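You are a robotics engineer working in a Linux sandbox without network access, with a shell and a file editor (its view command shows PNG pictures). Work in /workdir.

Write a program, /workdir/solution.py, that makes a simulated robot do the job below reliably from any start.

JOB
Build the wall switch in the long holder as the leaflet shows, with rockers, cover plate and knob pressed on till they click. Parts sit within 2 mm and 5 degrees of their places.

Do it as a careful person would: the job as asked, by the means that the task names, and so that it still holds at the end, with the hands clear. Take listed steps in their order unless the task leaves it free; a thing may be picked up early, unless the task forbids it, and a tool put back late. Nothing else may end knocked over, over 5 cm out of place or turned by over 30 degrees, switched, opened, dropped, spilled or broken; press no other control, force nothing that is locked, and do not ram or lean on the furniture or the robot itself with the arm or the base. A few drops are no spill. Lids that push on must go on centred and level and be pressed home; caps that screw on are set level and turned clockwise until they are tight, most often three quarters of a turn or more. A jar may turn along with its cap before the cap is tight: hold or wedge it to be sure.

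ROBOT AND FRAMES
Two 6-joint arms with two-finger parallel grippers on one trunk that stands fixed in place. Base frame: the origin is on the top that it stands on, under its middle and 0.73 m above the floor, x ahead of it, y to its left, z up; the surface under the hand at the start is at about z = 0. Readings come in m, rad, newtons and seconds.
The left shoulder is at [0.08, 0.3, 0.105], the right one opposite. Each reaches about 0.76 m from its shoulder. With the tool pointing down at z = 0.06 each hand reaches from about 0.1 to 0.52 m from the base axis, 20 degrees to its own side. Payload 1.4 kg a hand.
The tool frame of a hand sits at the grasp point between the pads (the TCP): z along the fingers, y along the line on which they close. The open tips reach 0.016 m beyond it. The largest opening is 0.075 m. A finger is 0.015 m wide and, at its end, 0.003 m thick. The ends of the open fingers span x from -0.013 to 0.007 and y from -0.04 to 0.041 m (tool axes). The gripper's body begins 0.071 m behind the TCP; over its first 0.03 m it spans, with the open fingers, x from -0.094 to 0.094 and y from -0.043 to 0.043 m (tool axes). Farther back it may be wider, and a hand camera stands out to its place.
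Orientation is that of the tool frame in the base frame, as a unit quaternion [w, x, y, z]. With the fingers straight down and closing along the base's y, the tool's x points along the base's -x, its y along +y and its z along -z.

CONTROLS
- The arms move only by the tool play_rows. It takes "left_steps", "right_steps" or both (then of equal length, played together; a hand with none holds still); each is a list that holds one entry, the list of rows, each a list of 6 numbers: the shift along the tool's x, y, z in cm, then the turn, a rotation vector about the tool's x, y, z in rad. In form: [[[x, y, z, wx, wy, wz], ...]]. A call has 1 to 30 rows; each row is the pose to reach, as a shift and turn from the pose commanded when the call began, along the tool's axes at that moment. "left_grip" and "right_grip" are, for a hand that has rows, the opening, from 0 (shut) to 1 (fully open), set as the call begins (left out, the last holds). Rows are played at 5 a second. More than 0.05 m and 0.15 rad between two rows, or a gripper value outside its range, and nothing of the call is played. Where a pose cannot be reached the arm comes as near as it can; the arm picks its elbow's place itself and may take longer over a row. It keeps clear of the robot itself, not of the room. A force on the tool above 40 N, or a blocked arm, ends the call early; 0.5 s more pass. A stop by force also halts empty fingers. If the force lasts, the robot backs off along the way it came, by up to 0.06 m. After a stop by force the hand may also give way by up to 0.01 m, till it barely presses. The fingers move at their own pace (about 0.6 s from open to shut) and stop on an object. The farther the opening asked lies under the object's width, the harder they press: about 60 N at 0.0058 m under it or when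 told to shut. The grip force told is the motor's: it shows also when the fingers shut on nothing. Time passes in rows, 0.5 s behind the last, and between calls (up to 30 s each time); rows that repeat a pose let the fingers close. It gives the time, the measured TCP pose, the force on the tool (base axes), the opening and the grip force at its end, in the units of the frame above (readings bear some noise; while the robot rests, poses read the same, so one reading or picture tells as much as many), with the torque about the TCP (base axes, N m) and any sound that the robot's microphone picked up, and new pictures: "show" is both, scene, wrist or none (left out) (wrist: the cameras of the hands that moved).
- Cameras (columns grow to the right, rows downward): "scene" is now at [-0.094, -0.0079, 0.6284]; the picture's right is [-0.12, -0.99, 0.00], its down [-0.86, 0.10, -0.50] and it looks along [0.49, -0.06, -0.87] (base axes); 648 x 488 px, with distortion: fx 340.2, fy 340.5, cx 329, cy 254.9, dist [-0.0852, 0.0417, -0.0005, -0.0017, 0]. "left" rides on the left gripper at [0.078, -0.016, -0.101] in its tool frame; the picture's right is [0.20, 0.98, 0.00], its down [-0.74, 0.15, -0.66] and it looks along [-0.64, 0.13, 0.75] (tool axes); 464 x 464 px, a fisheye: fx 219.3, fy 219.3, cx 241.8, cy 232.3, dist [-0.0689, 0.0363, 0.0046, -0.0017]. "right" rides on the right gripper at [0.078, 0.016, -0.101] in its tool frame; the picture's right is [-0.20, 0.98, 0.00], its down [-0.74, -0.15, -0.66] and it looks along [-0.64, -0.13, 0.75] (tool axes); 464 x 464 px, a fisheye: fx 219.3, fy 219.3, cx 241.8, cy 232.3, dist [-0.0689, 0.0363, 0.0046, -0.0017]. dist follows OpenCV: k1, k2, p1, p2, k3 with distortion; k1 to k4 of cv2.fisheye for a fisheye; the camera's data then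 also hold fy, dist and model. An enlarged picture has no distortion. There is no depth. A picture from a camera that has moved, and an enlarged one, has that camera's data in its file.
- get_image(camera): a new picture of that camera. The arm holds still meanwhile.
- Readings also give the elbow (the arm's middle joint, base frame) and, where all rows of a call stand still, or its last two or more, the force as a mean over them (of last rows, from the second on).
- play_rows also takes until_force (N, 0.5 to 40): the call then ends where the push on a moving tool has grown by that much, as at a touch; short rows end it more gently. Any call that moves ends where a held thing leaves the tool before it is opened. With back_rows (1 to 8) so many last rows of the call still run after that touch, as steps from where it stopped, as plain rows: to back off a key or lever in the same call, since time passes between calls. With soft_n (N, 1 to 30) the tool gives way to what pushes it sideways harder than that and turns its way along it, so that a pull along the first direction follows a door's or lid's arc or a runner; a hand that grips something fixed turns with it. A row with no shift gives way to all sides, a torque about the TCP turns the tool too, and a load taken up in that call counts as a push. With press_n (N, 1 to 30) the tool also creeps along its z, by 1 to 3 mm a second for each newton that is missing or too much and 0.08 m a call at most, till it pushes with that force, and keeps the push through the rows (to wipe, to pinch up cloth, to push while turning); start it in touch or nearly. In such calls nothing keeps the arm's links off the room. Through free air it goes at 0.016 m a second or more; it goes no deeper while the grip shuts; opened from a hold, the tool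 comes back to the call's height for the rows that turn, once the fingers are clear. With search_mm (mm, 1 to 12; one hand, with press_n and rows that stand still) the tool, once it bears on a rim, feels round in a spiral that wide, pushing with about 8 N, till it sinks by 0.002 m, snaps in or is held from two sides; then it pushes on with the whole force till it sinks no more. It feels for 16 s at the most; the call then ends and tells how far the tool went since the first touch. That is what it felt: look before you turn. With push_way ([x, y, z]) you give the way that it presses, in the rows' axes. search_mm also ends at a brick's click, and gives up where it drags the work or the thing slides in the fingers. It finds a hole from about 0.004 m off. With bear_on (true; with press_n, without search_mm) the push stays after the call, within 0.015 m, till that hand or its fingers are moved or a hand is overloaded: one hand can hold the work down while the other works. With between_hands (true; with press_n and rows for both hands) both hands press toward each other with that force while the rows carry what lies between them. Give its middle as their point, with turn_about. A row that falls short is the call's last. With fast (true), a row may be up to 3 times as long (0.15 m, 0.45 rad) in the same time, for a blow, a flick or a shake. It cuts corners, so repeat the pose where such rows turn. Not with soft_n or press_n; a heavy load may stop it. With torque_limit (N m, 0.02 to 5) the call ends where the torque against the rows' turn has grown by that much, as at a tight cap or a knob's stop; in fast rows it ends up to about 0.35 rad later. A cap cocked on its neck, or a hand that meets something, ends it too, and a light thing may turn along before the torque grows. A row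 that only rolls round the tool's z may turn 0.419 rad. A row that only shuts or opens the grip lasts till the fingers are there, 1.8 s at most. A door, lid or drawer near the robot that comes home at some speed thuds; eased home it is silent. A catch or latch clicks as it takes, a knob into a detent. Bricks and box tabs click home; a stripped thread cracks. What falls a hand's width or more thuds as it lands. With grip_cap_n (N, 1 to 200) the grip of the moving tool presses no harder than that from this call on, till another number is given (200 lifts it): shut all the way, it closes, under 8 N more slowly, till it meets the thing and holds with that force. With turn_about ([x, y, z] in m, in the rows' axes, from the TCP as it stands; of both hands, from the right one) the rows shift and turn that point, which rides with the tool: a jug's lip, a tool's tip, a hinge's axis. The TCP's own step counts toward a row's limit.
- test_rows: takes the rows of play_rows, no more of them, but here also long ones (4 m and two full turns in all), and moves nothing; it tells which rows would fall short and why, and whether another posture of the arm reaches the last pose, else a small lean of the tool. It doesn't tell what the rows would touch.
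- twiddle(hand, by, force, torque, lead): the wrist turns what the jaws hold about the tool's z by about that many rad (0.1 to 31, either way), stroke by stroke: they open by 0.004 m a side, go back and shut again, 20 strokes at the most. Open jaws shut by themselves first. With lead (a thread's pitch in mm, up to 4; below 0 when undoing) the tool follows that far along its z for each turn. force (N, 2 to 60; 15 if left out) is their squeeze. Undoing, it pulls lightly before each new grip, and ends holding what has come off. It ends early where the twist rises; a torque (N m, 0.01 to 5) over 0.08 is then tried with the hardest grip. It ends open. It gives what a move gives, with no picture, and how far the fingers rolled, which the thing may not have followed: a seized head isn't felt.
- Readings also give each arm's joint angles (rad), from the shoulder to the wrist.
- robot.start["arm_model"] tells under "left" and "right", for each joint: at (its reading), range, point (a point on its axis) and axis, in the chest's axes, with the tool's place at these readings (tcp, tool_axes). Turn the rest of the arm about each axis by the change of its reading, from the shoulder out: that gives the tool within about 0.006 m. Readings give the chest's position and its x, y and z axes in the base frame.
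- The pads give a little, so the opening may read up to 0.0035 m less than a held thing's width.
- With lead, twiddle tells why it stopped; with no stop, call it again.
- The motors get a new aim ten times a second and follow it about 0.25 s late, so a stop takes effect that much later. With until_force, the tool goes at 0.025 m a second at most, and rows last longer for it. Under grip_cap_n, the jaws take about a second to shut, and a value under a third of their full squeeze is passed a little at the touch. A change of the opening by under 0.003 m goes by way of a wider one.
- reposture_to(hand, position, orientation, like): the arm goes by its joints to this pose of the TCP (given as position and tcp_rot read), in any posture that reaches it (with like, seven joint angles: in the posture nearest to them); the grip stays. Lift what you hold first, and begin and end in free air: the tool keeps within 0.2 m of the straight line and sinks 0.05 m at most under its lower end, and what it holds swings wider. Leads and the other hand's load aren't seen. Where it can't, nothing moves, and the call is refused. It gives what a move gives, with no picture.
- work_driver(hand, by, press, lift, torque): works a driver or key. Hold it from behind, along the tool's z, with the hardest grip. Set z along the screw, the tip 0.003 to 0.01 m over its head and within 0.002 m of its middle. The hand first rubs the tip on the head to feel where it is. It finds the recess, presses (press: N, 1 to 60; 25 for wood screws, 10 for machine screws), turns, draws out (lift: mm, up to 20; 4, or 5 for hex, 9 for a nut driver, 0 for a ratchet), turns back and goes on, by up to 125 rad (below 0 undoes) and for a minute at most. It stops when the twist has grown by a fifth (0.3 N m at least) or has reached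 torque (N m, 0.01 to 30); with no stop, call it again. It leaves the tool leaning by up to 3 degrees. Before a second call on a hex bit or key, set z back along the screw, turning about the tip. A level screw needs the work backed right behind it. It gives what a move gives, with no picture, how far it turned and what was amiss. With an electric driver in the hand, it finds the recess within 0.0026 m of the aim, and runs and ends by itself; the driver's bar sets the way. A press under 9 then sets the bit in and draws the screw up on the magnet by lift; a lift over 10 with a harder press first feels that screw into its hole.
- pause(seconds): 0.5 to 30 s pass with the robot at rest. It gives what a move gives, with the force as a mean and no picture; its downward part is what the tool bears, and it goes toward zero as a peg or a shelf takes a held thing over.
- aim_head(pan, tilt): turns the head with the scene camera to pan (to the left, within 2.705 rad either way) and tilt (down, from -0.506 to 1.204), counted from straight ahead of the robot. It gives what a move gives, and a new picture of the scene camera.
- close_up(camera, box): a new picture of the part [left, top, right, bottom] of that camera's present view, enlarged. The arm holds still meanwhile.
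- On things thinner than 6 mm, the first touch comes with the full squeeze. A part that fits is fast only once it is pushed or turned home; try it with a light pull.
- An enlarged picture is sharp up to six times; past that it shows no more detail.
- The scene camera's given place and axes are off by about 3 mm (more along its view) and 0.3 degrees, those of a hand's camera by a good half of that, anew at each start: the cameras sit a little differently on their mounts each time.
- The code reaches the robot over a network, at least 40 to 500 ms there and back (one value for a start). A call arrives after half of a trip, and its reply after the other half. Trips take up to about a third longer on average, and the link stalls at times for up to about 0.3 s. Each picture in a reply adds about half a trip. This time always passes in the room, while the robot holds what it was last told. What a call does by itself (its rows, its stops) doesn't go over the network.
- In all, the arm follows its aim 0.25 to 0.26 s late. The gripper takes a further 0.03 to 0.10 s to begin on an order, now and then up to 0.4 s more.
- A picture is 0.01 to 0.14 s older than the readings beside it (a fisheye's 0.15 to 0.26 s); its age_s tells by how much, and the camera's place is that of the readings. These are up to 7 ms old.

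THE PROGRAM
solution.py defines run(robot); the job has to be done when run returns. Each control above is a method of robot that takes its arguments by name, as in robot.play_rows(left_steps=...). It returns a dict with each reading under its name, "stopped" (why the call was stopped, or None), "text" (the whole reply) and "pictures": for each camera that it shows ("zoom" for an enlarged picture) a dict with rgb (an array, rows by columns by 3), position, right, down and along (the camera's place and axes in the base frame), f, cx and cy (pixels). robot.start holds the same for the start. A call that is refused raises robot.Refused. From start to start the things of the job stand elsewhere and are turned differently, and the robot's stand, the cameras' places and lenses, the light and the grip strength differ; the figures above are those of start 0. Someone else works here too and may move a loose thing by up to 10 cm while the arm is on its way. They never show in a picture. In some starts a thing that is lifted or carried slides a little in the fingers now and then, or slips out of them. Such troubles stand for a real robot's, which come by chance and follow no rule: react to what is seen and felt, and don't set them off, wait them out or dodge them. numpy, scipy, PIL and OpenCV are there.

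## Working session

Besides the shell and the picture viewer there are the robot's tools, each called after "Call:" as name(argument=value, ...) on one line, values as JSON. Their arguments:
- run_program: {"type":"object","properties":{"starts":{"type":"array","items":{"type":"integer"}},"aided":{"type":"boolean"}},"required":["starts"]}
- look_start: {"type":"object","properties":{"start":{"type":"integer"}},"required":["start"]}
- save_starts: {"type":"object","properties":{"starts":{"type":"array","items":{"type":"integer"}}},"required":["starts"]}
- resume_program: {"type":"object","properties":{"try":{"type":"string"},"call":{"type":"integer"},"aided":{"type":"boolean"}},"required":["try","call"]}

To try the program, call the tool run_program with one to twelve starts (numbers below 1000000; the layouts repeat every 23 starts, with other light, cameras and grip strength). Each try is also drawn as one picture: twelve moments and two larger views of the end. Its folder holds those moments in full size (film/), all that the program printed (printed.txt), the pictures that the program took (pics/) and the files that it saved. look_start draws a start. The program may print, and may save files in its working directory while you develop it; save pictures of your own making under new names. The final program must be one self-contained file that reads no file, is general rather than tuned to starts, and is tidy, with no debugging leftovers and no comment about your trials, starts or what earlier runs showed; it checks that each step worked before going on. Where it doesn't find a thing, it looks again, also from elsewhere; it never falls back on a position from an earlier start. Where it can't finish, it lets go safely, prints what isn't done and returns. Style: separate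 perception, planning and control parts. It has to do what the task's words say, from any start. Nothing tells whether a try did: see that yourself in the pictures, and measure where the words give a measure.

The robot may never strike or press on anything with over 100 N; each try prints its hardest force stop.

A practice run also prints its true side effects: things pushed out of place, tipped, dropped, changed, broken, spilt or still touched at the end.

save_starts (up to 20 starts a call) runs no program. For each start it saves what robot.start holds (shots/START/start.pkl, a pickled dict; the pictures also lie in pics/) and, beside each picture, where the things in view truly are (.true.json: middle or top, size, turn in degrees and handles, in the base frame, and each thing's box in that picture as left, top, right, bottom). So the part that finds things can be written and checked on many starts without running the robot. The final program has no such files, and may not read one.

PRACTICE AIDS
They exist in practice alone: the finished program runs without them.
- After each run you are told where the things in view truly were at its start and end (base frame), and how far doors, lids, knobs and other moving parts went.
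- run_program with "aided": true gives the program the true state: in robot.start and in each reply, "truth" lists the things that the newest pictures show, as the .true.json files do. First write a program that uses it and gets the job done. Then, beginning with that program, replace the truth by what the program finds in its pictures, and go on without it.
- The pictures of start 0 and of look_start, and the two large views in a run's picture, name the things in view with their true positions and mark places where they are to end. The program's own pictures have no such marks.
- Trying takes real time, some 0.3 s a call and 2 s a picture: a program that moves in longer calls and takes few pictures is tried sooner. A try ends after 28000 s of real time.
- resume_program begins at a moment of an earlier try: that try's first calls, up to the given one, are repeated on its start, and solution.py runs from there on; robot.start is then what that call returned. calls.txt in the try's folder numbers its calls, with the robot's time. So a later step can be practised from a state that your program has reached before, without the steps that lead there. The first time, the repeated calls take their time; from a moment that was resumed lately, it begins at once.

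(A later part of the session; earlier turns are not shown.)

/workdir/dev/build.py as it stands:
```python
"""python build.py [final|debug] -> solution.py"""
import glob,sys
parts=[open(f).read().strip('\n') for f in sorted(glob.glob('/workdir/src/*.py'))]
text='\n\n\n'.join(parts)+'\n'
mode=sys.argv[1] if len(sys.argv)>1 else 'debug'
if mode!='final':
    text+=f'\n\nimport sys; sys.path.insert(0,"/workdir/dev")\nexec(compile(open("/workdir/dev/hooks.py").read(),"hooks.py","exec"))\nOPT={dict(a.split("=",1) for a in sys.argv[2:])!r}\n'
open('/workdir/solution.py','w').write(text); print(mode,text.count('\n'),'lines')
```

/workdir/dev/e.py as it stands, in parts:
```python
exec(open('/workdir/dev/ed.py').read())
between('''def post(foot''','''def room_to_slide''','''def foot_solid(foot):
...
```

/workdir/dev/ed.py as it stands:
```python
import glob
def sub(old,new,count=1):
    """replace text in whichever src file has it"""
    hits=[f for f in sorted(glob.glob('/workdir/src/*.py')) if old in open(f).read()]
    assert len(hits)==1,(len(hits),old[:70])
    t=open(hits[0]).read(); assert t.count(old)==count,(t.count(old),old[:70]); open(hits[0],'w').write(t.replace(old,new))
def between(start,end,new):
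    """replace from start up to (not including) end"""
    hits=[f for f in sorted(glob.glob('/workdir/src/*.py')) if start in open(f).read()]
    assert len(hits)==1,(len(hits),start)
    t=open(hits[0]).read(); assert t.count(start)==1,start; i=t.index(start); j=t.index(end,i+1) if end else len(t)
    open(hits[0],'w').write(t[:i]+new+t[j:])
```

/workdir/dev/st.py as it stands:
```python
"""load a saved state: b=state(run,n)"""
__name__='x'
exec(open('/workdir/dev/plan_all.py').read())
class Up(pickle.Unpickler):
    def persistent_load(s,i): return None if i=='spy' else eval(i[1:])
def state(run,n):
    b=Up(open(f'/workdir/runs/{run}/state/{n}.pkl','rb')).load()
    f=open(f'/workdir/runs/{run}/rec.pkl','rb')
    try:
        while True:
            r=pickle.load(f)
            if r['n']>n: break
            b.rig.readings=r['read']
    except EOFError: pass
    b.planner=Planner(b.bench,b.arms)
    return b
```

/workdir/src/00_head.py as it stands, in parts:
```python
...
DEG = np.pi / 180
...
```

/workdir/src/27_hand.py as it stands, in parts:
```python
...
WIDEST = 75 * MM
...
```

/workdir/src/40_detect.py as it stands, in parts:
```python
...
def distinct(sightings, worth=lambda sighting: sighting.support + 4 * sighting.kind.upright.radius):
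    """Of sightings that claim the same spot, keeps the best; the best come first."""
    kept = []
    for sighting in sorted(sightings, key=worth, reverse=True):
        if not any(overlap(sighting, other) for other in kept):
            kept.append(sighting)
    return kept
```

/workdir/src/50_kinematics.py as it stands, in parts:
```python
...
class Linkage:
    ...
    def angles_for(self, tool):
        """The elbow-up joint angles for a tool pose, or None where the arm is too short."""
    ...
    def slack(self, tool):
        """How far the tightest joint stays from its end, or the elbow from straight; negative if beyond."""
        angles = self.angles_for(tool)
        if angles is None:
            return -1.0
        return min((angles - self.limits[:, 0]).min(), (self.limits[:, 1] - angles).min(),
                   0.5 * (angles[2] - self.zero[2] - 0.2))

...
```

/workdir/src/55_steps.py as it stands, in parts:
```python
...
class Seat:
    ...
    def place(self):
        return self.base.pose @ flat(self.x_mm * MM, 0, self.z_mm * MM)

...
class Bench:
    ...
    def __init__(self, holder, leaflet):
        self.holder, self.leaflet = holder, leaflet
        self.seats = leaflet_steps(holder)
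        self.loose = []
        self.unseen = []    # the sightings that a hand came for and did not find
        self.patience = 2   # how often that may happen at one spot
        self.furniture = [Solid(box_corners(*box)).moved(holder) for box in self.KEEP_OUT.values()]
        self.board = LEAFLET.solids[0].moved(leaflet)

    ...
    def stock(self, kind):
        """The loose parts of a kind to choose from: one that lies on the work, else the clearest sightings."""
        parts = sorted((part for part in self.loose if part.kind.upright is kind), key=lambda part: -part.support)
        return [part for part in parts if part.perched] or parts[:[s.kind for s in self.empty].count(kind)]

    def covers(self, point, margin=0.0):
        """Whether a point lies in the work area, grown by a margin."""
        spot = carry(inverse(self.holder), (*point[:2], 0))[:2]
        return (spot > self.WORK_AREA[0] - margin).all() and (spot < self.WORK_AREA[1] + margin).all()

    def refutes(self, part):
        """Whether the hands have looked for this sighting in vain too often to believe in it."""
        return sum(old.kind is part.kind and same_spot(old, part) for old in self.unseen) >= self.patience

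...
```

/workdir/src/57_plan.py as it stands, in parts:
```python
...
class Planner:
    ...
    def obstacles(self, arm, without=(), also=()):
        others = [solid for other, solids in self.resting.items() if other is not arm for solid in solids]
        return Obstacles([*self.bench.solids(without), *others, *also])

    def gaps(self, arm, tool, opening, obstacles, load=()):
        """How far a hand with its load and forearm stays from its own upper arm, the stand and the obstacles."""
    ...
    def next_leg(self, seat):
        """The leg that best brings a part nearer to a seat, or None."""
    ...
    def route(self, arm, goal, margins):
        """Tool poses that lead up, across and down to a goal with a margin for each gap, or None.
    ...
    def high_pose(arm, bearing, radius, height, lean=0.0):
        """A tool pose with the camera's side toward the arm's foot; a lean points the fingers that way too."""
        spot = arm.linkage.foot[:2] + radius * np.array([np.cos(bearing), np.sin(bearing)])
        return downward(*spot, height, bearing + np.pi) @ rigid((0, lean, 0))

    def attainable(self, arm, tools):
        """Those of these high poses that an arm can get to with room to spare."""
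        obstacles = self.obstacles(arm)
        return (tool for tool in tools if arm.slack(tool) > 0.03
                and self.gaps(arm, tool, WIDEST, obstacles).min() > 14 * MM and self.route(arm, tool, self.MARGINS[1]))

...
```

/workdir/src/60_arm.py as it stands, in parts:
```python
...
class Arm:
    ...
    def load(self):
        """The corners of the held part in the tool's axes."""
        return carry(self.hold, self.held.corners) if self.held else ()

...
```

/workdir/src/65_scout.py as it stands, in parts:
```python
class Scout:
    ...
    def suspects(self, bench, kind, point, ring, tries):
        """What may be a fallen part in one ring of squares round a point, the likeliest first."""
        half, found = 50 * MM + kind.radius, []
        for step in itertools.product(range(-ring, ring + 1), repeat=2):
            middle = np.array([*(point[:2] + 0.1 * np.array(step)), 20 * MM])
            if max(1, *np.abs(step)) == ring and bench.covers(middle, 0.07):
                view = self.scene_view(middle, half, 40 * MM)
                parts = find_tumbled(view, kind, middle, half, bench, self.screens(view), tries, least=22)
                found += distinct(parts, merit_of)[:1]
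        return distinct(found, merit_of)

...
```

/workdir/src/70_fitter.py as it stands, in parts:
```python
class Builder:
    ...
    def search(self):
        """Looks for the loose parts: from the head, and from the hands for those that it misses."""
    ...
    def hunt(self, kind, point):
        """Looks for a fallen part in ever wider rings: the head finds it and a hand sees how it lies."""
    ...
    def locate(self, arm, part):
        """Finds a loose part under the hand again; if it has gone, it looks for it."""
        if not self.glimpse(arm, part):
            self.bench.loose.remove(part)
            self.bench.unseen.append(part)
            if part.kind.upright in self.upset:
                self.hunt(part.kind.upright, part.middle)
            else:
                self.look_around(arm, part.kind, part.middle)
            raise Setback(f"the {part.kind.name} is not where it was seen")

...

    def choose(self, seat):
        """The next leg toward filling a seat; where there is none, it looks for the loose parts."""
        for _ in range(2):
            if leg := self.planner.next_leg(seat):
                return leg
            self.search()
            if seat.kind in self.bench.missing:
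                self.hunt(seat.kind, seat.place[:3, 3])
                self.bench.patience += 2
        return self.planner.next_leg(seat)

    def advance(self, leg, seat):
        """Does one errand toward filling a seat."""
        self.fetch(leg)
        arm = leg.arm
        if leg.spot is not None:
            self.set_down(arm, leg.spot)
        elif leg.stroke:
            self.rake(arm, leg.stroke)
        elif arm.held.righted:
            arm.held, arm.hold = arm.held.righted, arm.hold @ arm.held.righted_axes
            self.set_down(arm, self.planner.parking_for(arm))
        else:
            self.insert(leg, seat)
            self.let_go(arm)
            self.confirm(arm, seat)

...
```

```bash
cd /workdir && grep -v "locate\|watch\|  got\|bring\|PUSH\|CONFIRM\|find \[\]" runs/036_start136/log.txt | cut -c1-330 | tail -90; for s in 025_start90 034_start113 023_start67; do grep "LEG.*slider 13" runs/$s/log.txt; done
```

```text
4 3.8 fingers right None [ 75.69  15.55 -99.48] [0.95]
5 5.7    find ['holder 313,-105 0.69', 'holder 534,-279 0.59', 'holder 535,-147 0.55', 'holder 852,27 0.54', 'holder 216,-99 0.42', 'holder 155,-469 0.42']
6 5.7    find ['holder 311,-106 0.89']
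6 5.7 holder [ 311.12 -106.03  -90.01]
7 5.7 leaflet [ 24.57 158.18   4.52] [0.74, 0.54, 0.59, 0.69]
7 5.7 rest left [0.25 0.37 0.15]
7 5.7 rest right [ 0.09 -0.5   0.15]
7 5.7 == 1 switch frame
7 5.7 LEG None 0.0s
10 16.7    find ['frame 89,94 0.70', 'frame 552,-118 0.54', 'frame 531,-286 0.49', 'frame 482,-61 0.47', 'frame 464,-586 0.44', 'frame 368,183 0.42']
11 16.7    find ['frame 89,94 0.99']
11 16.7    find ['plate 371,184 0.95', 'plate 93,96 0.86', 'plate 552,-127 0.56', 'plate 621,-285 0.49', 'plate 493,-107 0.48', 'plate 543,-280 0.46']
12 16.7    find ['plate 369,184 1.00']
14 16.7    find ['module 154,-215 0.85', 'whi 156,-217 0.90']
17 16.7    find ['module 295,-371 0.97', 'slider 405,-327 0.84']
18 16.7    find ['module 153,-215 0.78', 'slider 405,-327 0.83', 'red 313,-251 0.98', 'whi 239,-209 0.91', 'whi 156,-217 0.85', 'knob 200,-134 0.80']
19 16.7    find ['body 210,-13 0.98', 'slider 152,-43 0.82']
21 16.7    find ['body 447,-448 0.99', 'slider 405,-327 0.85']
22 16.7    find ['slider 405,-327 0.82']
24 16.7 HEAD SCAN 11 ['plate 369,184 1.00', 'frame 89,94 0.99', 'body 447,-448 0.99', 'red 313,-251 0.98', 'body 210,-13 0.98', 'module 295,-371 0.97', 'whi 239,-209 0.91', 'whi 156,-217 0.90', 'slider 405,-327 0.85', 'slider 152,-43 0.82', 'knob 200,-134 0.80'] missing ['switch body', 'contact slider']
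26 38.5 wake right err [-2.1  9.1 -0.1  0.  -1.9 -0.3] [0.93]
28 44.8    find ['body 185,-427 0.96']
33 48.3    find ['slider 409,-317 0.79']
38 59.4 wake left err [ 2.9 -2.3  2.  -1.3  1.  -1.9] [0.93]
51 70.0    find ['slider 153,-44 0.83']
56 81.0    find ['slider 149,-37 0.79']
59 81.0    find ['slider 402,-324 0.81']
62 86.9    find ['slider 151,-50 0.82']
63 86.9    find ['slider 151,-50 0.82']
64 86.9    find ['slider 404,-334 0.80']
65 86.9    find ['slider 151,-50 0.82']
89 108.9 SEARCHED 12 missing ['contact slider']
89 108.9 LEG right frame 89,94 0.99 turn 180 lean -0 cant 0 open 70 cost 0.0 0.1s
99 136.8    # stopped in row 4 (right hand): the held thing left the tool; the commanded pose is now the measured one stopped in row 4 (right hand): the held thing left the tool; the commanded pose is now the measured one
100 138.1 !! SETBACK in fetch : the right arm was stopped: stopped in row 4 (right hand): the held thing left the tool; the commanded pose is now the measured one []
105 149.5    tumbled head frame 89,91 0.99 merit 963 9s rival 252
106 149.5    tumbled head frame 89,91 0.99 merit 948 7s rival 466
107 149.5    tumbled head frame 88,91 0.99 merit 740 7s rival 342
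108 149.5    tumbled head frame 89,91 0.99 merit 986 7s rival 261
109 149.5    tumbled head frame 89,91 0.99 merit 980 7s rival 220
110 149.5    tumbled head frame 89,91 0.99 merit 984 7s rival 0
111 149.5    tumbled head frame 88,91 0.78 merit 351 8s rival 0
112 149.5    tumbled head frame 89,91 0.99 merit 923 7s rival 251
113 149.5    tumbled head frame 89,91 1.00 merit 984 7s rival 268
115 222.9    tumbled hand frame 91,88 0.91 merit 649 11s rival 0
115 222.9    tumbled hand frame 91,88 0.91 merit 651 9s rival 0
115 222.9 HUNTED ['frame 91,88 0.91'] truth []
115 222.9 LEG right frame 91,88 0.91 turn 0 lean -0 cant 0 open 70 cost 0.0 0.1s
119 257.2    tumbled hand frame 91,87 0.98 merit 794 10s rival 0
119 257.2    tumbled hand frame 91,87 0.98 merit 794 10s rival 0
139 308.2 == 2 switch body
139 308.2 LEG right body 447,-448 0.99 turn 0 lean -0 cant 0 open 56 cost 0.0 0.3s
164 355.7 == 3 switch body
164 355.7 LEG right body 210,-13 0.98 turn 180 lean -0 cant 0 open 56 cost 0.0 0.2s
183 387.3 == 4 switch body
183 387.3 LEG right body 185,-427 0.96 turn 0 lean -0 cant 0 open 56 cost 0.0 0.1s
208 436.6 == 5 dimmer module
208 436.6 LEG right module 295,-371 0.97 turn 180 lean -0 cant 0 open 56 cost 0.0 0.0s
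214 449.1    find ['module 344,-352 0.85', 'whi 349,-352 0.76']
214 449.1 LEG right module 344,-352 0.85 turn 180 lean -0 cant 0 open 56 cost 0.0 0.0s
233 480.7 == 6 contact slider
233 480.7 LEG right slider 151,-50 0.82 turn 180 lean -0 cant 0 open 44 cost 0.0 0.1s
256 520.3 == 7 contact slider
256 520.3 LEG right slider 404,-334 0.80 turn 180 lean -0 cant 0 open 44 cost 0.0 0.1s
275 553.0 == 8 contact slider
275 553.0 LEG None 0.0s
278 564.1    find ['plate 371,184 0.95', 'plate 792,35 0.57', 'plate 546,-148 0.56', 'plate 498,-135 0.54', 'plate 323,-88 0.53', 'plate 543,-279 0.49']
279 564.1    find ['plate 369,183 0.99']
281 564.1    find ['whi 156,-217 0.90']
285 564.1    find ['slider 331,-96 0.77', 'red 313,-251 0.99', 'whi 239,-209 0.91', 'whi 156,-217 0.86', 'whi 325,-147 0.79', 'knob 200,-135 0.78']
286 564.1    find ['slider 330,-70 0.82', 'slider 331,-96 0.78', 'whi 325,-70 0.71', 'whi 325,-96 0.70']
291 564.1 HEAD SCAN 5 ['plate 369,183 0.99', 'red 313,-251 0.99', 'whi 239,-209 0.91', 'whi 156,-217 0.90', 'knob 200,-135 0.78'] missing ['contact slider']
313 590.1    find ['slider 323,178 0.71']
357 633.1 SEARCHED 5 missing ['contact slider']
410 640.6    tumbled head slider/side 736,-436,171 z3 t35 0.84 merit 51 5s rival 40
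415 640.6    tumbled head slider/side 718,131,8 0.75 merit 38 5s rival 32
418 1079.0    tumbled hand slider 719,-411 0.73 merit 42 7s rival 0
418 1079.0    tumbled hand None None 7s None
418 1079.0 HUNTED ['slider 719,-411 0.73'] truth []
418 1079.0 LEG None 0.3s
420 1098.7    find ['plate 371,184 0.95', 'plate 546,-147 0.58', 'plate 339,-88 0.55', 'plate 487,-107 0.49', 'plate 544,-283 0.48']
421 1098.7    find ['plate 369,184 1.00']
423 1098.7    find ['whi 156,-217 0.91']
427 1098.7    find ['slider 331,-96 0.77', 'red 313,-251 0.99', 'whi 239,-209 0.91', 'whi 156,-217 0.84', 'whi 325,-147 0.78', 'knob 201,-135 0.80']
428 1098.7    find ['slider 330,-70 0.82', 'slider 331,-96 0.78']
433 1098.7 HEAD SCAN 6 ['plate 369,184 1.00', 'red 313,-251 0.99', 'whi 156,-217 0.91', 'whi 239,-209 0.91', 'knob 201,-135 0.80', 'slider 719,-411 0.73'] missing []
433 1098.7 SEARCHED 6 missing []
433 1098.7 LEG None 0.3s
433 1098.7 !! SETBACK in fill : the contact slider could not be fitted []
433 1098.7 END real 1641 cpu 597
199 308.4 LEG right slider 132,-352 0.82 turn 94 lean -11 cant 20 open 29 cost 12.0 RELAY [220.   0.  60.] 3.9s
191 339.9 LEG right slider 130,-346 0.76 turn 98 lean -21 cant 20 open 29 cost 14.1 RELAY [220.   0.  30.] 7.5s
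190 293.2 LEG right slider 131,-348 0.75 turn 98 lean -21 cant 20 open 29 cost 13.2 RELAY [220.   0.  30.] 3.3s
```

```bash
cd /workdir && sed -n 26,89p runs/036_start136/calls.log | cut -c1-150 | grep -v "^.*left" | head -50; python - <<'EOF'
import json,glob,numpy as np
P=np.array([0.131,-0.358,0.006])
for f in sorted(glob.glob('runs/036_start136/pics/*_zoom.json')):
    d=json.load(open(f)); v=P-np.array(d['position']); z=v@d['along']
    if z<=0: continue
    u=d['cx']+d['f']*(v@d['right'])/z; w=d['cy']+d['f']*(v@d['down'])/z
    if 0<u<2*d['cx'] and 0<w<2*d['cy']: print(f[-13:-10],np.round(d['position'],2),round(u),round(w),round(d['f']/z/1000,2),'px/mm')
EOF
```

```text
26 38.5 close_up {'camera': 'right', 'box': [115, 45, 356, 266]}  []
27 44.8 play_rows {'right_steps': '25x[43.15, -25.19, -4.16, -0.03, 0.01, 1.89]', 'right_grip': 1.0} ([0.1477, -0.5516, 0.151], [0.5, -1.3, -0.6], 0.0
28 44.8 close_up {'camera': 'right', 'box': [120, 32, 350, 230]}  []
29 48.3 play_rows {'right_steps': '10x[6.05, 17.31, 0.2, 0.02, 0.0, -0.7]', 'right_grip': 1.0} ([0.2911, -0.4359, 0.1508], [1.0, -1.0, -1.0], 0.0753, 
30 48.3 close_up {'camera': 'right', 'box': [119, 33, 350, 231]}  []
31 48.3 close_up {'camera': 'right', 'box': [202, 25, 415, 213]}  []
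32 48.3 close_up {'camera': 'right', 'box': [66, 53, 261, 246]}  []
33 48.3 close_up {'camera': 'right', 'box': [223, 85, 406, 276]}  []
34 48.3 close_up {'camera': 'right', 'box': [93, 109, 274, 296]}  []
35 48.3 close_up {'camera': 'right', 'box': [97, 0, 342, 129]}  []
36 54.4 play_rows {'right_steps': '11x[14.33, -14.78, 0.23, -0.02, -0.0, 0.88]'} ([0.0923, -0.4924, 0.1526], [-1.0, -1.3, -0.3], 0.0753, [-1.408, -0.0
54 81.0 play_rows {'right_steps': '17x[19.41, 26.77, 0.7, 0.04, 0.01, -1.58]', 'right_grip': 1.0} ([0.3247, -0.2563, 0.1527], [-1.9, 0.1, -1.3], 0.075
55 81.0 close_up {'camera': 'right', 'box': [119, 32, 349, 229]}  []
56 81.0 close_up {'camera': 'right', 'box': [202, 25, 414, 212]}  []
57 81.0 close_up {'camera': 'right', 'box': [66, 53, 261, 245]}  []
58 81.0 close_up {'camera': 'right', 'box': [222, 84, 405, 274]}  []
59 81.0 close_up {'camera': 'right', 'box': [93, 108, 273, 295]}  []
60 81.0 close_up {'camera': 'right', 'box': [97, 0, 341, 128]}  []
61 86.9 play_rows {'right_steps': '10x[5.74, 17.01, 0.48, 0.03, 0.01, -0.69]', 'right_grip': 1.0} ([0.2382, -0.0987, 0.1498], [0.2, 0.9, 1.2], 0.0753,
62 86.9 close_up {'camera': 'right', 'box': [119, 33, 350, 232]}  []
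63 86.9 close_up {'camera': 'right', 'box': [202, 26, 415, 214]}  []
64 86.9 close_up {'camera': 'right', 'box': [66, 54, 261, 247]}  []
65 86.9 close_up {'camera': 'right', 'box': [222, 85, 407, 277]}  []
66 86.9 close_up {'camera': 'right', 'box': [93, 109, 273, 297]}  []
67 86.9 close_up {'camera': 'right', 'box': [96, 0, 342, 130]}  []
68 95.0 play_rows {'right_steps': '22x[39.39, -14.6, 1.03, -0.07, -0.02, 2.26]'} ([0.0941, -0.4946, 0.1529], [0.3, -1.3, 0.7], 0.0753, [-1.403, -0.089
013 [-0.1  -0.02  0.63] 1647 360 2.31 px/mm
021 [-0.1  -0.02  0.63] 911 263 1.53 px/mm
022 [-0.1  -0.02  0.63] 1192 172 1.39 px/mm
026 [-0.1  -0.02  0.63] 1175 607 2.0 px/mm
027 [-0.1  -0.02  0.63] 1498 492 1.84 px/mm
035 [ 0.23 -0.38  0.25] 161 8 1.86 px/mm
037 [ 0.23 -0.38  0.25] 364 83 1.54 px/mm
041 [ 0.23 -0.38  0.25] 192 44 0.82 px/mm
058 [0.18 0.15 0.25] 208 432 0.5 px/mm
060 [0.18 0.15 0.25] 68 414 0.87 px/mm
061 [0.18 0.15 0.25] 117 244 0.28 px/mm
067 [ 0.25 -0.25  0.26] 252 14 1.72 px/mm
071 [ 0.25 -0.25  0.26] 133 7 0.91 px/mm
093 [0.12 0.21 0.25] 222 491 0.46 px/mm
095 [0.12 0.21 0.25] 88 471 0.8 px/mm
096 [0.12 0.21 0.25] 124 273 0.25 px/mm
099 [0.06 0.2  0.25] 181 576 0.52 px/mm
101 [0.06 0.2  0.25] 388 531 0.37 px/mm
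102 [0.06 0.2  0.25] 24 519 0.76 px/mm
103 [0.06 0.2  0.25] 378 541 0.65 px/mm
104 [0.06 0.2  0.25] 216 295 0.21 px/mm
134 [-0.1  -0.02  0.63] 868 159 1.55 px/mm
135 [-0.1  -0.02  0.63] 1006 116 1.49 px/mm
140 [0.06 0.2  0.21] 159 588 0.89 px/mm
318 [-0.1  -0.02  0.63] 1709 446 2.46 px/mm
325 [-0.1  -0.02  0.63] 939 305 1.63 px/mm
326 [-0.1  -0.02  0.63] 1261 226 1.5 px/mm
329 [-0.1  -0.02  0.63] 1196 675 2.11 px/mm
330 [-0.1  -0.02  0.63] 1559 576 1.98 px/mm
333 [ 0.15 -0.47  0.26] 56 34 1.53 px/mm
334 [ 0.15 -0.47  0.26] 441 37 1.64 px/mm
337 [ 0.15 -0.47  0.26] 233 19 0.87 px/mm
339 [ 0.24 -0.38  0.26] 151 12 1.82 px/mm
341 [ 0.24 -0.38  0.26] 357 87 1.51 px/mm
344 [ 0.24 -0.38  0.26] 189 46 0.8 px/mm
357 [0.18 0.15 0.25] 207 434 0.5 px/mm
359 [0.18 0.15 0.25] 65 415 0.88 px/mm
360 [0.18 0.15 0.25] 117 245 0.28 px/mm
365 [ 0.25 -0.25  0.26] 257 21 1.68 px/mm
368 [ 0.25 -0.25  0.26] 136 11 0.89 px/mm
388 [0.12 0.21 0.25] 219 487 0.46 px/mm
390 [0.12 0.21 0.25] 82 470 0.8 px/mm
391 [0.12 0.21 0.25] 122 271 0.26 px/mm
393 [0.06 0.19 0.25] 184 575 0.51 px/mm
394 [0.06 0.19 0.25] 0 587 0.55 px/mm
395 [0.06 0.19 0.25] 389 528 0.37 px/mm
396 [0.06 0.19 0.25] 27 516 0.76 px/mm
397 [0.06 0.19 0.25] 380 541 0.65 px/mm
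398 [0.06 0.19 0.25] 217 294 0.21 px/mm
419 [-0.1  -0.02  0.63] 1788 444 3.16 px/mm
422 [-0.1  -0.02  0.63] 1967 728 3.47 px/mm
427 [-0.1  -0.02  0.63] 2135 1024 3.76 px/mm
453 [-0.1  -0.02  0.63] 2059 382 3.08 px/mm
456 [-0.1  -0.02  0.63] 2217 654 3.34 px/mm
458 [-0.1  -0.02  0.63] 2385 932 3.61 px/mm
464 [-0.1  -0.02  0.63] 2338 1334 4.11 px/mm
465 [-0.1  -0.02  0.63] 2572 1231 3.92 px/mm
471 [-0.1  -0.02  0.63] 1711 433 2.45 px/mm
478 [-0.1  -0.02  0.63] 933 298 1.61 px/mm
479 [-0.1  -0.02  0.63] 1251 217 1.49 px/mm
482 [-0.1  -0.02  0.63] 1191 662 2.08 px/mm
483 [-0.1  -0.02  0.63] 1537 560 1.94 px/mm
```

```bash
cd /workdir && export OMP_NUM_THREADS=1 OPENBLAS_NUM_THREADS=1 && sed -n 68,91p runs/036_start136/calls.log | grep play_rows | cut -c1-250; cat src/50_kinematics.py src/45_estimate.py; cat > dev/t67.py <<'EOF'
exec(open('/workdir/dev/st.py').read())
b=state('036_start136',275); P=b.planner
for arm in b.arms:
    ob=P.obstacles(arm); out=DEG*np.sign(arm.linkage.foot[1])
    for turn in (100,50,0,-50,-85):
        t=P.high_pose(arm,turn*out,*P.AT_FOOT)
        print(arm.side,turn,round(arm.slack(t),3),round(arm.linkage.slack(t),3),arm.linkage.angles_for(t).round(2),(P.gaps(arm,t,WIDEST,ob)*1000).round(),bool(P.route(arm,t,P.MARGINS[1])))
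EOF
python dev/t67.py
```

```text
68 95.0 play_rows {'right_steps': '22x[39.39, -14.6, 1.03, -0.07, -0.02, 2.26]'} ([0.0941, -0.4946, 0.1529], [0.3, -1.3, 0.7], 0.0753, [-1.403, -0.089, 0.0, 1.805, 1.45, 1.566, 0.002]) []
69 97.2 play_rows {'left_steps': '7x[4.06, -5.97, 0.62, -0.0, 0.12, 0.34]', 'left_grip': 1.0} ([0.2333, 0.2999, 0.1462], [1.8, 0.0, -0.2], 0.0748, [-0.014, -0.127, 0.0, 1.88, 1.477, 1.546, -0.038]) []
76 103.2 play_rows {'left_steps': '11x[5.87, -13.32, 0.98, -0.08, 0.02, 0.87]', 'left_grip': 1.0} ([0.169, 0.1665, 0.1454], [-0.6, 1.4, -0.9], 0.0748, [0.871, -0.129, 0.0, 1.885, 1.477, 1.546, -0.037]) []
83 108.9 play_rows {'left_steps': '9x[2.76, -9.72, 0.51, -0.06, 0.02, 0.6]', 'left_grip': 1.0} ([0.0758, 0.129, 0.1454], [0.1, -1.4, 0.9], 0.0748, [1.466, -0.131, 0.0, 1.887, 1.477, 1.548, -0.04]) []
90 116.4 play_rows {'left_steps': '19x[22.81, 19.02, 1.0, 0.06, -0.12, -1.82]'} ([0.2504, 0.3693, 0.1511], [-1.7, -0.9, -1.0], 0.0748, [-0.354, -0.105, 0.0, 1.819, 1.415, 1.553, -0.04]) []
91 123.2 play_rows {'right_steps': '30x[53.62, 16.11, 6.33, 0.05, -0.03, -1.31]', 'right_grip': 0.93} ([0.1617, 0.0632, 0.1055], [-0.3, -2.9, -0.8], 0.0703, [1.185, 0.482, 0.0, 1.306, 1.382, 1.569, 1.269]) []
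# ======================================================================================
# Planning
# ======================================================================================

def downward(x, y, z, heading):
    """A tool pose with the fingers straight down and the camera's side toward a heading."""
    return flat(x, y, z, heading) @ rigid((np.pi, 0, 0))


class Linkage:
    """An arm's kinematics: a turning foot, three pitch joints, a wrist swing and a roll."""

    JOINTS = [0, 1, 3, 4, 5, 6]
    MOTOR_OFFSET = 0.068    # the middle of the swing joint's motor stands out so far from the wrist

    def __init__(self, model, chest):
        self.rest = np.array(model["at"])[self.JOINTS]
        self.limits = np.array(model["range"])[self.JOINTS]
        self.points = carry(chest, np.array(model["point"])[self.JOINTS])
        self.axes = unit(np.array(model["axis"])[self.JOINTS]) @ chest[:3, :3].T
        axes = Rotation.from_matrix(np.array(model["tool_axes"])).as_matrix()
        tools = [chest @ rigid(turn, model["tcp"]) for turn in (axes, axes.T)]
        self.tool = max(tools, key=lambda tool: abs(tool[:3, 2] @ self.axes[5]))
        self.foot, shoulder, elbow, knuckle = self.points[:4]
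        wrist = self.points[5] + self.axes[5] * ((self.points[4] - self.points[5]) @ self.axes[5])
        self.wrist_in_tool = carry(inverse(self.tool), wrist)
        self.points[4] = wrist + self.MOTOR_OFFSET * unit(self.points[4] - wrist)
        self.shoulder = np.array([np.linalg.norm((shoulder - self.foot)[:2]), shoulder[2]])
        self.lengths = np.linalg.norm(np.diff([shoulder, elbow, knuckle, wrist], axis=0), axis=1)
        self.side = np.sign(self.axes[0, 2])
        self.zero = np.zeros(6)
        self.zero = self.rest - self.angles_for(self.tool)

    def forward(self, angles):
        """The tool's pose, and a point on and the direction of each joint's axis."""
        motion, points, axes = np.eye(4), [], []
        for point, axis, change in zip(self.points, self.axes, angles - self.rest):
            points.append(carry(motion, point))
            axes.append(motion[:3, :3] @ axis)
            turn = rigid(axis * change)[:3, :3]
            motion = motion @ rigid(turn, point - turn @ point)
        return motion @ self.tool, np.array(points), np.array(axes)

    def rates(self, angles):
        """How the tool moves, along and about its own axes, with each joint."""
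        tool, points, axes = self.forward(angles)
        return np.vstack([(np.cross(axes, tool[:3, 3] - points) @ tool[:3, :3]).T, (axes @ tool[:3, :3]).T])

    def angles_for(self, tool):
        """The elbow-up joint angles for a tool pose, or None where the arm is too short."""
        wrist = carry(tool, self.wrist_in_tool)
        out = wrist - self.foot
        bearing = np.arctan2(out[1], out[0])
        x_axis, _, z_axis = (flat(yaw=-bearing) @ tool)[:3, :3].T
        pitch = np.pi + np.arctan2(-z_axis[0], -z_axis[2])
        swing_axis = np.array([np.cos(pitch), 0, -np.sin(pitch)])
        roll = np.arctan2(np.linalg.det([swing_axis, x_axis, z_axis]), swing_axis @ x_axis)
        upper, fore, neck = self.lengths
        span = (np.hypot(*out[:2]), wrist[2]) - self.shoulder - neck * np.array([np.sin(pitch), np.cos(pitch)])
        cosine = (span @ span - upper ** 2 - fore ** 2) / (2 * upper * fore)
        if abs(cosine) > 1:
            return None
        bend = np.arccos(cosine)
        lean = np.arctan2(*span) - np.arctan2(fore * np.sin(bend), upper + fore * cosine)
        return self.zero + (self.side * bearing, lean, bend, pitch - lean - bend,
                            -self.side * np.arcsin(z_axis[1]), self.side * roll)

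    def slack(self, tool):
        """How far the tightest joint stays from its end, or the elbow from straight; negative if beyond."""
        angles = self.angles_for(tool)
        if angles is None:
            return -1.0
        return min((angles - self.limits[:, 0]).min(), (self.limits[:, 1] - angles).min(),
                   0.5 * (angles[2] - self.zero[2] - 0.2))

    def eased(self, tool):
        """A tool pose, leant in or out as little as keeps the joints off their ends."""
        axis = np.cross(UP, unit((tool[:3, 3] - self.foot) * (1, 1, 0)))
        leant = (rigid(rigid(axis * lean * DEG)[:3, :3] @ tool[:3, :3], tool[:3, 3])
                 for lean in sorted(range(-45, 46), key=abs))
        return next((pose for pose in leant if self.slack(pose) > 0.005), tool)
def transfer(pose):
    """The matrix that restates six small offsets, given in a pose's axes, in the axes it is given in."""
    turn = pose[:3, :3]
    return np.block([[turn, np.cross(pose[:3, 3], turn.T).T], [np.zeros((3, 3)), turn]])


def spread_of(shift, height, tilt, yaw):
    """The covariance of a pose with these spreads."""
    return np.diag(np.array([shift, shift, height, tilt, tilt, yaw]) ** 2)


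class ReadingError:
    """A Kalman filter for how far a hand truly lies from where its motors read it.

    Each joint has a lasting offset, one that changes with the posture and one that changes
    with every move; a last shift stands for the scene camera's own error.
    """

    SPREADS = np.concatenate([[0.02, 0.02, 0.03, 0.05, 0.05, 0.05], [0.005, 0.006, 0.008, 0.012, 0.012, 0.012],
                              [0.001, 0.001, 0.001, 0.003, 0.003, 0.004], [0.003, 0.003, 0.002]])
    TRAVELS = np.repeat([np.inf, 1.5, 0.02, np.inf], [6, 6, 6, 3])

    def __init__(self, linkage, angles):
        self.linkage, self.angles = linkage, angles
        self.state = np.zeros(len(self.SPREADS))
        self.covariance = np.diag(self.SPREADS ** 2)
        shift = self.effect(angles)[:3]
        gain = self.covariance @ shift.T @ np.linalg.inv(shift @ self.covariance @ shift.T + np.eye(3) * 0.007 ** 2)
        self.covariance -= gain @ shift @ self.covariance

    def effect(self, angles):
        rates = self.linkage.rates(angles)
        tool = self.linkage.forward(angles)[0]
        return np.hstack([rates, rates, rates, np.vstack([tool[:3, :3].T, np.zeros((3, 3))])])

    def offset(self, angles):
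        """The true tool pose's offset from the read one."""
        return self.effect(angles) @ (self.state * self.fading(angles))

    def as_read(self, tool):
        """What the motors will read when the tool truly has this pose."""
        angles = self.linkage.angles_for(nudged(tool, -self.offset(self.angles)))
        return tool @ inverse(nudged(np.eye(4), self.offset(self.angles if angles is None else angles)))

    def fading(self, angles):
        return np.exp(-np.linalg.norm(angles - self.angles) / self.TRAVELS)

    def follow(self, angles):
        fading = self.fading(angles) * np.exp(-0.003 / self.TRAVELS)
        self.state *= fading
        self.covariance = self.covariance * np.outer(fading, fading) + np.diag(self.SPREADS ** 2 * (1 - fading ** 2))
        self.angles = angles

    def loosen(self):
        """Allows for the give of the joints under a push."""
        self.covariance += np.diag((4 * self.SPREADS * (self.TRAVELS < 0.1)) ** 2)

    def spread_at(self, tool_in_thing):
        """How unsure the hand's pose makes a thing's seen pose, in the thing's axes."""
        effect = transfer(tool_in_thing) @ self.effect(self.angles)
        return effect @ self.covariance @ effect.T

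    def correct(self, tool_in_thing, surprise, before, after):
        """Takes in that a thing was seen off by a surprise, whose spread fell from before to after."""
        gain = self.covariance @ (transfer(tool_in_thing) @ self.effect(self.angles)).T @ np.linalg.inv(before)
        self.state -= gain @ surprise
        self.covariance -= gain @ (before - after) @ gain.T
left 100 0.06 0.051 [-1.75 -0.13  1.89  1.48  1.57 -0.  ] [  31.   87. -105.] True
left 50 0.06 0.051 [-0.87 -0.13  1.89  1.48  1.57 -0.  ] [ 31.  98. -40.] True
left 0 0.06 0.051 [-0.   -0.13  1.89  1.48  1.57 -0.  ] [ 31. 136. 121.] True
left -50 0.06 0.051 [ 0.87 -0.13  1.89  1.48  1.57 -0.  ] [ 31.  91. 121.] True
left -85 0.059 0.051 [ 1.48 -0.13  1.89  1.48  1.57 -0.  ] [ 31.  37. 137.] True
right 100 0.007 0.051 [-1.75 -0.13  1.89  1.49  1.57 -0.  ] [34. 87. 78.] True
right 50 0.01 0.051 [-0.87 -0.13  1.89  1.49  1.57 -0.  ] [34. 98. 86.] True
right 0 0.011 0.051 [-0.   -0.13  1.89  1.49  1.57 -0.  ] [ 34. 136. 104.] True
right -50 0.008 0.051 [ 0.87 -0.13  1.89  1.49  1.57 -0.  ] [34. 92. 94.] True
right -85 0.005 0.051 [ 1.48 -0.13  1.89  1.49  1.57 -0.  ] [ 34.  37. 114.] True
```

```bash
cd /workdir && export OMP_NUM_THREADS=1 OPENBLAS_NUM_THREADS=1 && python - <<'EOF'
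exec(open('dev/ed.py').read())
sub("return (tool for tool in tools if arm.slack(tool) > 0.03\n","return (tool for tool in tools if arm.linkage.slack(tool) > 0.03\n")
sub('''                found += distinct(parts, merit_of)[:1]
''','''                found += distinct((part for part in parts if bench.covers(part.middle, 0.08)), merit_of)[:1]
''')
sub('''    def refutes(self, part):
        """Whether the hands have looked for this sighting in vain too often to believe in it."""''','''    def forget(self, part):
        """Gives up a sighting that has proved of no use."""
        self.loose.remove(part)
        self.unseen.append(part)

    def refutes(self, part):
        """Whether this sighting was given up too often to believe in it."""''')
sub("self.unseen = []    # the sightings that a hand came for and did not find","self.unseen = []    # the sightings that no hand could get to, or that it came for and did not find")
sub('''            self.bench.loose.remove(part)
            self.bench.unseen.append(part)
''','''            self.bench.forget(part)
''')
between('''    def choose(self, seat):''','''    def advance(''','''    def choose(self, seat):
        """The next leg toward filling a seat; where there is none, it looks for the loose parts anew."""
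        for _ in range(3):
            if leg := self.planner.next_leg(seat):
                return leg
            for part in self.bench.stock(seat.kind):
                self.bench.forget(part)
            self.search()
            if seat.kind in self.bench.missing:
                self.hunt(seat.kind, seat.place[:3, 3])
                self.bench.patience += 2
        return self.planner.next_leg(seat)

''')
EOF
grep -n "def hunt" -A12 src/70_fitter.py; python dev/build.py debug state=/workdir/runs/036_start136/state/275.pkl; sed -n 272,278p runs/036_start136/calls.txt | cut -c1-150
```

```text
49:    def hunt(self, kind, point):
50-        """Looks for a fallen part in ever wider rings: the head finds it and a hand sees how it lies."""
51-        self.upset.add(kind)
52-        for ring, tries in self.HUNT:
53-            for arm in self.arms:
54-                self.rest(arm)
55-            suspects = self.scout.suspects(self.bench, kind, point, ring, tries)
56-            if any(self.visit(kind, suspect.middle) for suspect in suspects[:2]):
57-                return
58-
59-    def visit(self, kind, point):
60-        """Looks for a fallen part at a point with one hand, or else the other; whether it is there."""
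61-        for arm in sorted(self.arms, key=lambda arm: abs(np.linalg.norm(point - arm.linkage.foot) - 0.25)):
debug 2517 lines
272 549.9 s close_up
273 551.5 s play_rows
274 553.0 s play_rows
275 553.2 s close_up
276 560.5 s play_rows
277 562.9 s play_rows
278 564.1 s aim_head
```

Call:
resume_program(try="036_start136", call=275)

```text
start 136: the program ran to its end; ended at 992 s after 254 calls; force stops 0; side effects: none; picture: runs/037_start136/film.png
truly, at the start (base frame, m): switch frame middle [0.093, 0.093, 0.006], turned -179.0 degrees; switch body middle [0.452, -0.449, 0.01], turned 79.0 degrees; contact slider middle [0.155, -0.044, 0.006], turned -99.0 degrees; switch body middle [0.214, -0.014, 0.01], turned -145.0 degrees; contact slider middle [0.409, -0.327, 0.006], turned -72.0 degrees; dimmer module middle [0.299, -0.371, 0.015], turned 8.0 degrees; red rocker middle [0.317, -0.252, 0.006], turned 85.0 degrees; white rocker middle [0.243, -0.209, 0.006], turned -158.0 degrees; white rocker middle [0.16, -0.217, 0.006], turned -138.0 degrees; cover plate middle [0.374, 0.183, 0.004], turned -135.0 degrees; dimmer knob middle [0.205, -0.135, 0.008], turned -27.0 degrees; wall switch leaflet middle [0.568, -0.122, 0.133], turned -85.0 degrees; contact deck middle [0.37, -0.57, 0.008], turned -85.0 degrees; contact deck middle [0.465, -0.57, 0.008], turned -96.0 degrees; contact deck middle [0.275, -0.57, 0.008], turned -93.0 degrees; front plate middle [0.37, -0.69, 0.009], turned -95.0 degrees
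truly, at the end (base frame, m): switch frame middle [0.315, -0.105, 0.017], turned -90.0 degrees; switch body middle [0.315, -0.118, 0.024], turned 91.0 degrees; dimmer module middle [0.315, -0.143, 0.029], turned 90.0 degrees; red rocker middle [0.315, -0.068, 0.039], turned -90.0 degrees; white rocker middle [0.315, -0.093, 0.039], turned -90.0 degrees; white rocker middle [0.315, -0.118, 0.039], turned -90.0 degrees; cover plate middle [0.315, -0.105, 0.027], turned 90.0 degrees; dimmer knob middle [0.315, -0.143, 0.042], turned 124.0 degrees; contact deck middle [0.275, -0.57, 0.008], turned -93.0 degrees; rear plate middle [0.275, -0.69, 0.041], turned -86.0 degrees; contact deck middle [0.37, -0.57, 0.008], turned -85.0 degrees; front plate middle [0.37, -0.69, 0.009], turned -95.0 degrees; contact deck middle [0.465, -0.57, 0.008], turned -96.0 degrees; marking plate middle [0.465, -0.69, 0.004], turned -83.0 degrees
contact slider: the right arm was stopped: it has no room there
The wall switch is built.
```

```bash
cd /workdir && grep -v "watch\|PUSH\|CONFIRM\|find \[\]" runs/037_start136/log.txt | cut -c1-330 | head -60
```

```text
275 553.2 rest left [0.25 0.37 0.15]
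275 553.2 rest right [ 0.09 -0.5   0.15]
275 553.2 == 8 contact slider
275 553.2 LEG None 0.0s
278 563.7    find ['plate 371,184 0.94', 'plate 546,-148 0.57', 'plate 498,-135 0.53', 'plate 543,-278 0.53', 'plate 339,-88 0.50']
279 563.7    find ['plate 369,183 1.00']
281 563.7    find ['whi 156,-217 0.92']
285 563.7    find ['slider 331,-96 0.78', 'red 313,-251 0.99', 'whi 239,-209 0.92', 'whi 156,-217 0.85', 'whi 325,-147 0.77', 'knob 200,-135 0.79']
286 563.7    find ['slider 330,-70 0.80', 'slider 331,-96 0.78']
291 563.7 HEAD SCAN 5 ['plate 369,183 1.00', 'red 313,-251 0.99', 'whi 239,-209 0.92', 'whi 156,-217 0.92', 'knob 200,-135 0.79'] missing ['contact slider']
313 589.3    find ['slider 324,178 0.71']
360 642.5    find ['slider 136,-349 0.80']
360 642.5 SEARCHED 6 missing []
360 642.5 LEG right slider 136,-349 0.80 turn 94 lean -11 cant 20 open 29 cost 11.3 RELAY [220.   0.  60.] 3.1s
361 651.8    #  right hand out of reach, approached as far as the arm can: row 23 (row 23: the arm would meet the robot's body; short by 0.004 m and 0.07 rad)
362 653.3 !! SETBACK in fetch : the right arm was stopped: it has no room there []
362 653.3 LEG right slider 136,-349 0.80 turn -86 lean 11 cant -20 open 29 cost 12.7 RELAY [220.   0.   0.] 2.8s
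363 661.6    #  right hand out of reach, approached as far as the arm can: row 23 (row 23: joint 4 at its end (1 is at the shoulder); short by 0.006 m and 0.035 rad)
364 661.6   locate [0.79] miss [-9.9 -7.8 81.3 -4.8 19.3 -0.4] moved [-1.7  2.7  0.5] jump [ 2.2  2.7 -2.5 -1.   0.8  0.2]
366 665.3   locate [0.9] miss [-1.5 -0.3 26.8  0.2  0.4  0.3] moved [ 0.3  0.9 -0.2] jump [ 1.2  2.2 -1.5 -0.6  0.5  0. ]
368 668.1   locate [0.88] miss [-0.3 -0.7  0.9  0.1 -0.1  0.2] moved [ 0.6  0.3 -0. ] jump [-0.   0.4  0.4 -0.  -0.1  0.1]
370 671.0   got 12.6 hold [  2.2   0.6   0.4  -0.1 -19.6  -0. ] err [-1.7  4.4  3.6 -3.9  0.3  0.5]
373 680.2   bring [0.57, 0.58, 0.58] hold [  2.2   0.6   0.4  -0.1 -19.6  -0. ]
378 689.1   set down []
378 689.1 LEG right slider 220,-1 1.00 turn 180 lean -0 cant 0 open 44 cost 0.0 0.1s
380 694.4   locate [0.99] miss [ 1.8 -1.7 81.2 -0.3 -0.4 -1.4] moved [-0.4  0.7  1. ] jump [-1.6 -1.   0.1  0.3 -0.4  0.2]
382 697.7   locate [0.97] miss [ 1.7 -0.9 24.2 -0.4  0.1  0.2] moved [-1.7 -0.2 -0.2] jump [-0.1 -0.5  1.1  0.1  0.2  0.1]
384 700.3   locate [0.9] miss [-0.2  0.4 -0.4 -0.   0.1 -0.1] moved [-0.3 -0.2  0.1] jump [ 0.2 -0.3  0.4  0.1  0.1  0. ]
386 703.4   got 26.6 hold [ 0.3  0.   0.4 -0.  -0.3  0. ] err [ 6.7  8.7  1.2 -1.7 -2.  -0.1]
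388 708.0   bring [0.88] hold [-0.   0.2  0.2  0.1  1.2 -0.1]
397 720.7 == 9 red rocker
397 720.7 LEG right red 313,-251 0.99 turn 0 lean -0 cant 0 open 56 cost 0.0 0.1s
400 732.9   locate [0.95] miss [-3.8  2.8 83.7  0.1  0.8 -0.4] moved [ 1.8 -0.9 -0.1] jump [-1.9 -0.2 -1.5 -0.1 -0.5  0. ]
402 736.2   locate [0.97] miss [-1.1 -0.1 29.6 -0.2  0.3  0.1] moved [ 0.5 -0.6  0.1] jump [-0.4  0.   0.  -0.1 -0.1 -0. ]
404 738.8   locate [0.96] miss [-0.1 -0.6  1.  -0.4 -0.1  0. ] moved [ 0.5 -0.5 -0. ] jump [-0.   0.7 -0.4 -0.2  0.  -0. ]
406 741.6   got 39.0 hold [-0.4 -0.  -0.5  0.   0.3 -0. ] err [ 1.8 -2.4 -1.4 -3.1 -0.5 -0.3]
409 751.8   bring [0.96] hold [ 0.3 -0.2 -3.  -0.  -2.3  0.1]
420 771.0    #  heard: snap
423 773.6 == 10 white rocker
423 773.6 LEG right whi 239,-209 0.92 turn 180 lean -0 cant 0 open 56 cost 0.0 0.1s
425 780.0   locate [0.99] miss [-0.3  0.1 86.8 -0.3 -0.  -0.5] moved [0.1 0.2 0. ] jump [-1.1 -0.1 -1.6 -0.  -0.4  0. ]
427 783.5   locate [0.99] miss [ 1.1 -0.1 28.6  0.2 -0.  -0.1] moved [-0.3  0.5  0.1] jump [ 0.5 -0.2 -0.4  0.   0.1  0. ]
429 786.3   locate [0.98] miss [-0.6  0.5  0.1  0.1  0.3  0.1] moved [-0.7  0.  -0. ] jump [ 1.2  0.   0.1 -0.   0.3  0. ]
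431 789.6   got 39.2 hold [ 0.6  0.  -0.  -0.  -0.2 -0. ] err [ 1.7  6.8  1.2  0.4 -2.7 -0.3]
433 794.2   bring [0.96] hold [ 0.6  0.2 -0.1 -0.  -0.5 -0. ]
438 803.8    #  heard: snap
441 806.5 == 11 white rocker
441 806.5 LEG right whi 156,-217 0.92 turn 90 lean -0 cant 0 open 39 cost 4.5 RELAY [220.   0.  90.] 3.1s
444 820.0   locate [0.93] miss [-2.  -2.6 85.9 -0.9  0.4  0.5] moved [ 1.4  0.2 -0.3] jump [-1.  -0.1 -1.7 -0.1 -0.4 -0.1]
446 823.6   locate [0.91] miss [-1.2 -0.6 28.1 -0.  -0.5 -0.3] moved [ 2.3 -0.2  0.1] jump [-1.   1.2  0.4 -0.5 -0.4 -0.2]
448 826.1   locate [0.91] miss [ 1.5 -0.6  0.3 -0.3 -0.8  0.9] moved [ 0.5 -0.1 -0.5] jump [-0.8  1.2  0.1 -0.4 -0.3 -0.1]
450 829.0   got 22.5 hold [ 0.   0.7 -0.2  0.3  0.  -0. ] err [ 3.5  3.1  1.6 -3.1 -2.1 -0.6]
452 832.2   bring [0.97] hold [ 0.2 -0.1 -0.7 -1.3 -0.1  0.2]
457 840.8   set down []
457 840.8 LEG right whi 220,1 1.00 turn 180 lean -0 cant 0 open 56 cost 0.0 0.1s
459 846.0   locate [0.97] miss [ 2.1  2.6 79.3  0.   0.5  0.8] moved [-2.5 -0.7 -0.5] jump [-1.2  1.6  2.3 -0.4  0.  -0.2]
461 849.5   locate [0.97] miss [ 1.3 -0.  32.  -0.3  0.3 -0. ] moved [-0.9 -0.  -0. ] jump [ 0.6  0.1 -0.1  0.   0.2 -0.1]
463 852.3   locate [0.98] miss [-1.2 -0.2 -0.8 -0.   0.3 -0.1] moved [-0.7 -0.  -0. ] jump [ 1.   0.  -0.2  0.1  0.4 -0. ]
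465 855.9   got 39.2 hold [ 0.1  0.   1.6 -0.   0.  -0. ] err [-9.8 10.3  1.1  1.6 -1.8 -0.6]
467 858.5   bring [0.92] hold [ 0.9  0.2  2.6  0.  -0.5  0. ]
```

```bash
cd /workdir && rm -rf snap/s12; cp -r src snap/s12; python dev/build.py debug; du -sh runs; df -h /workdir | tail -1
```

```text
debug 2517 lines
11G	runs
/dev/vda        252G   13G   69G  16% /
```

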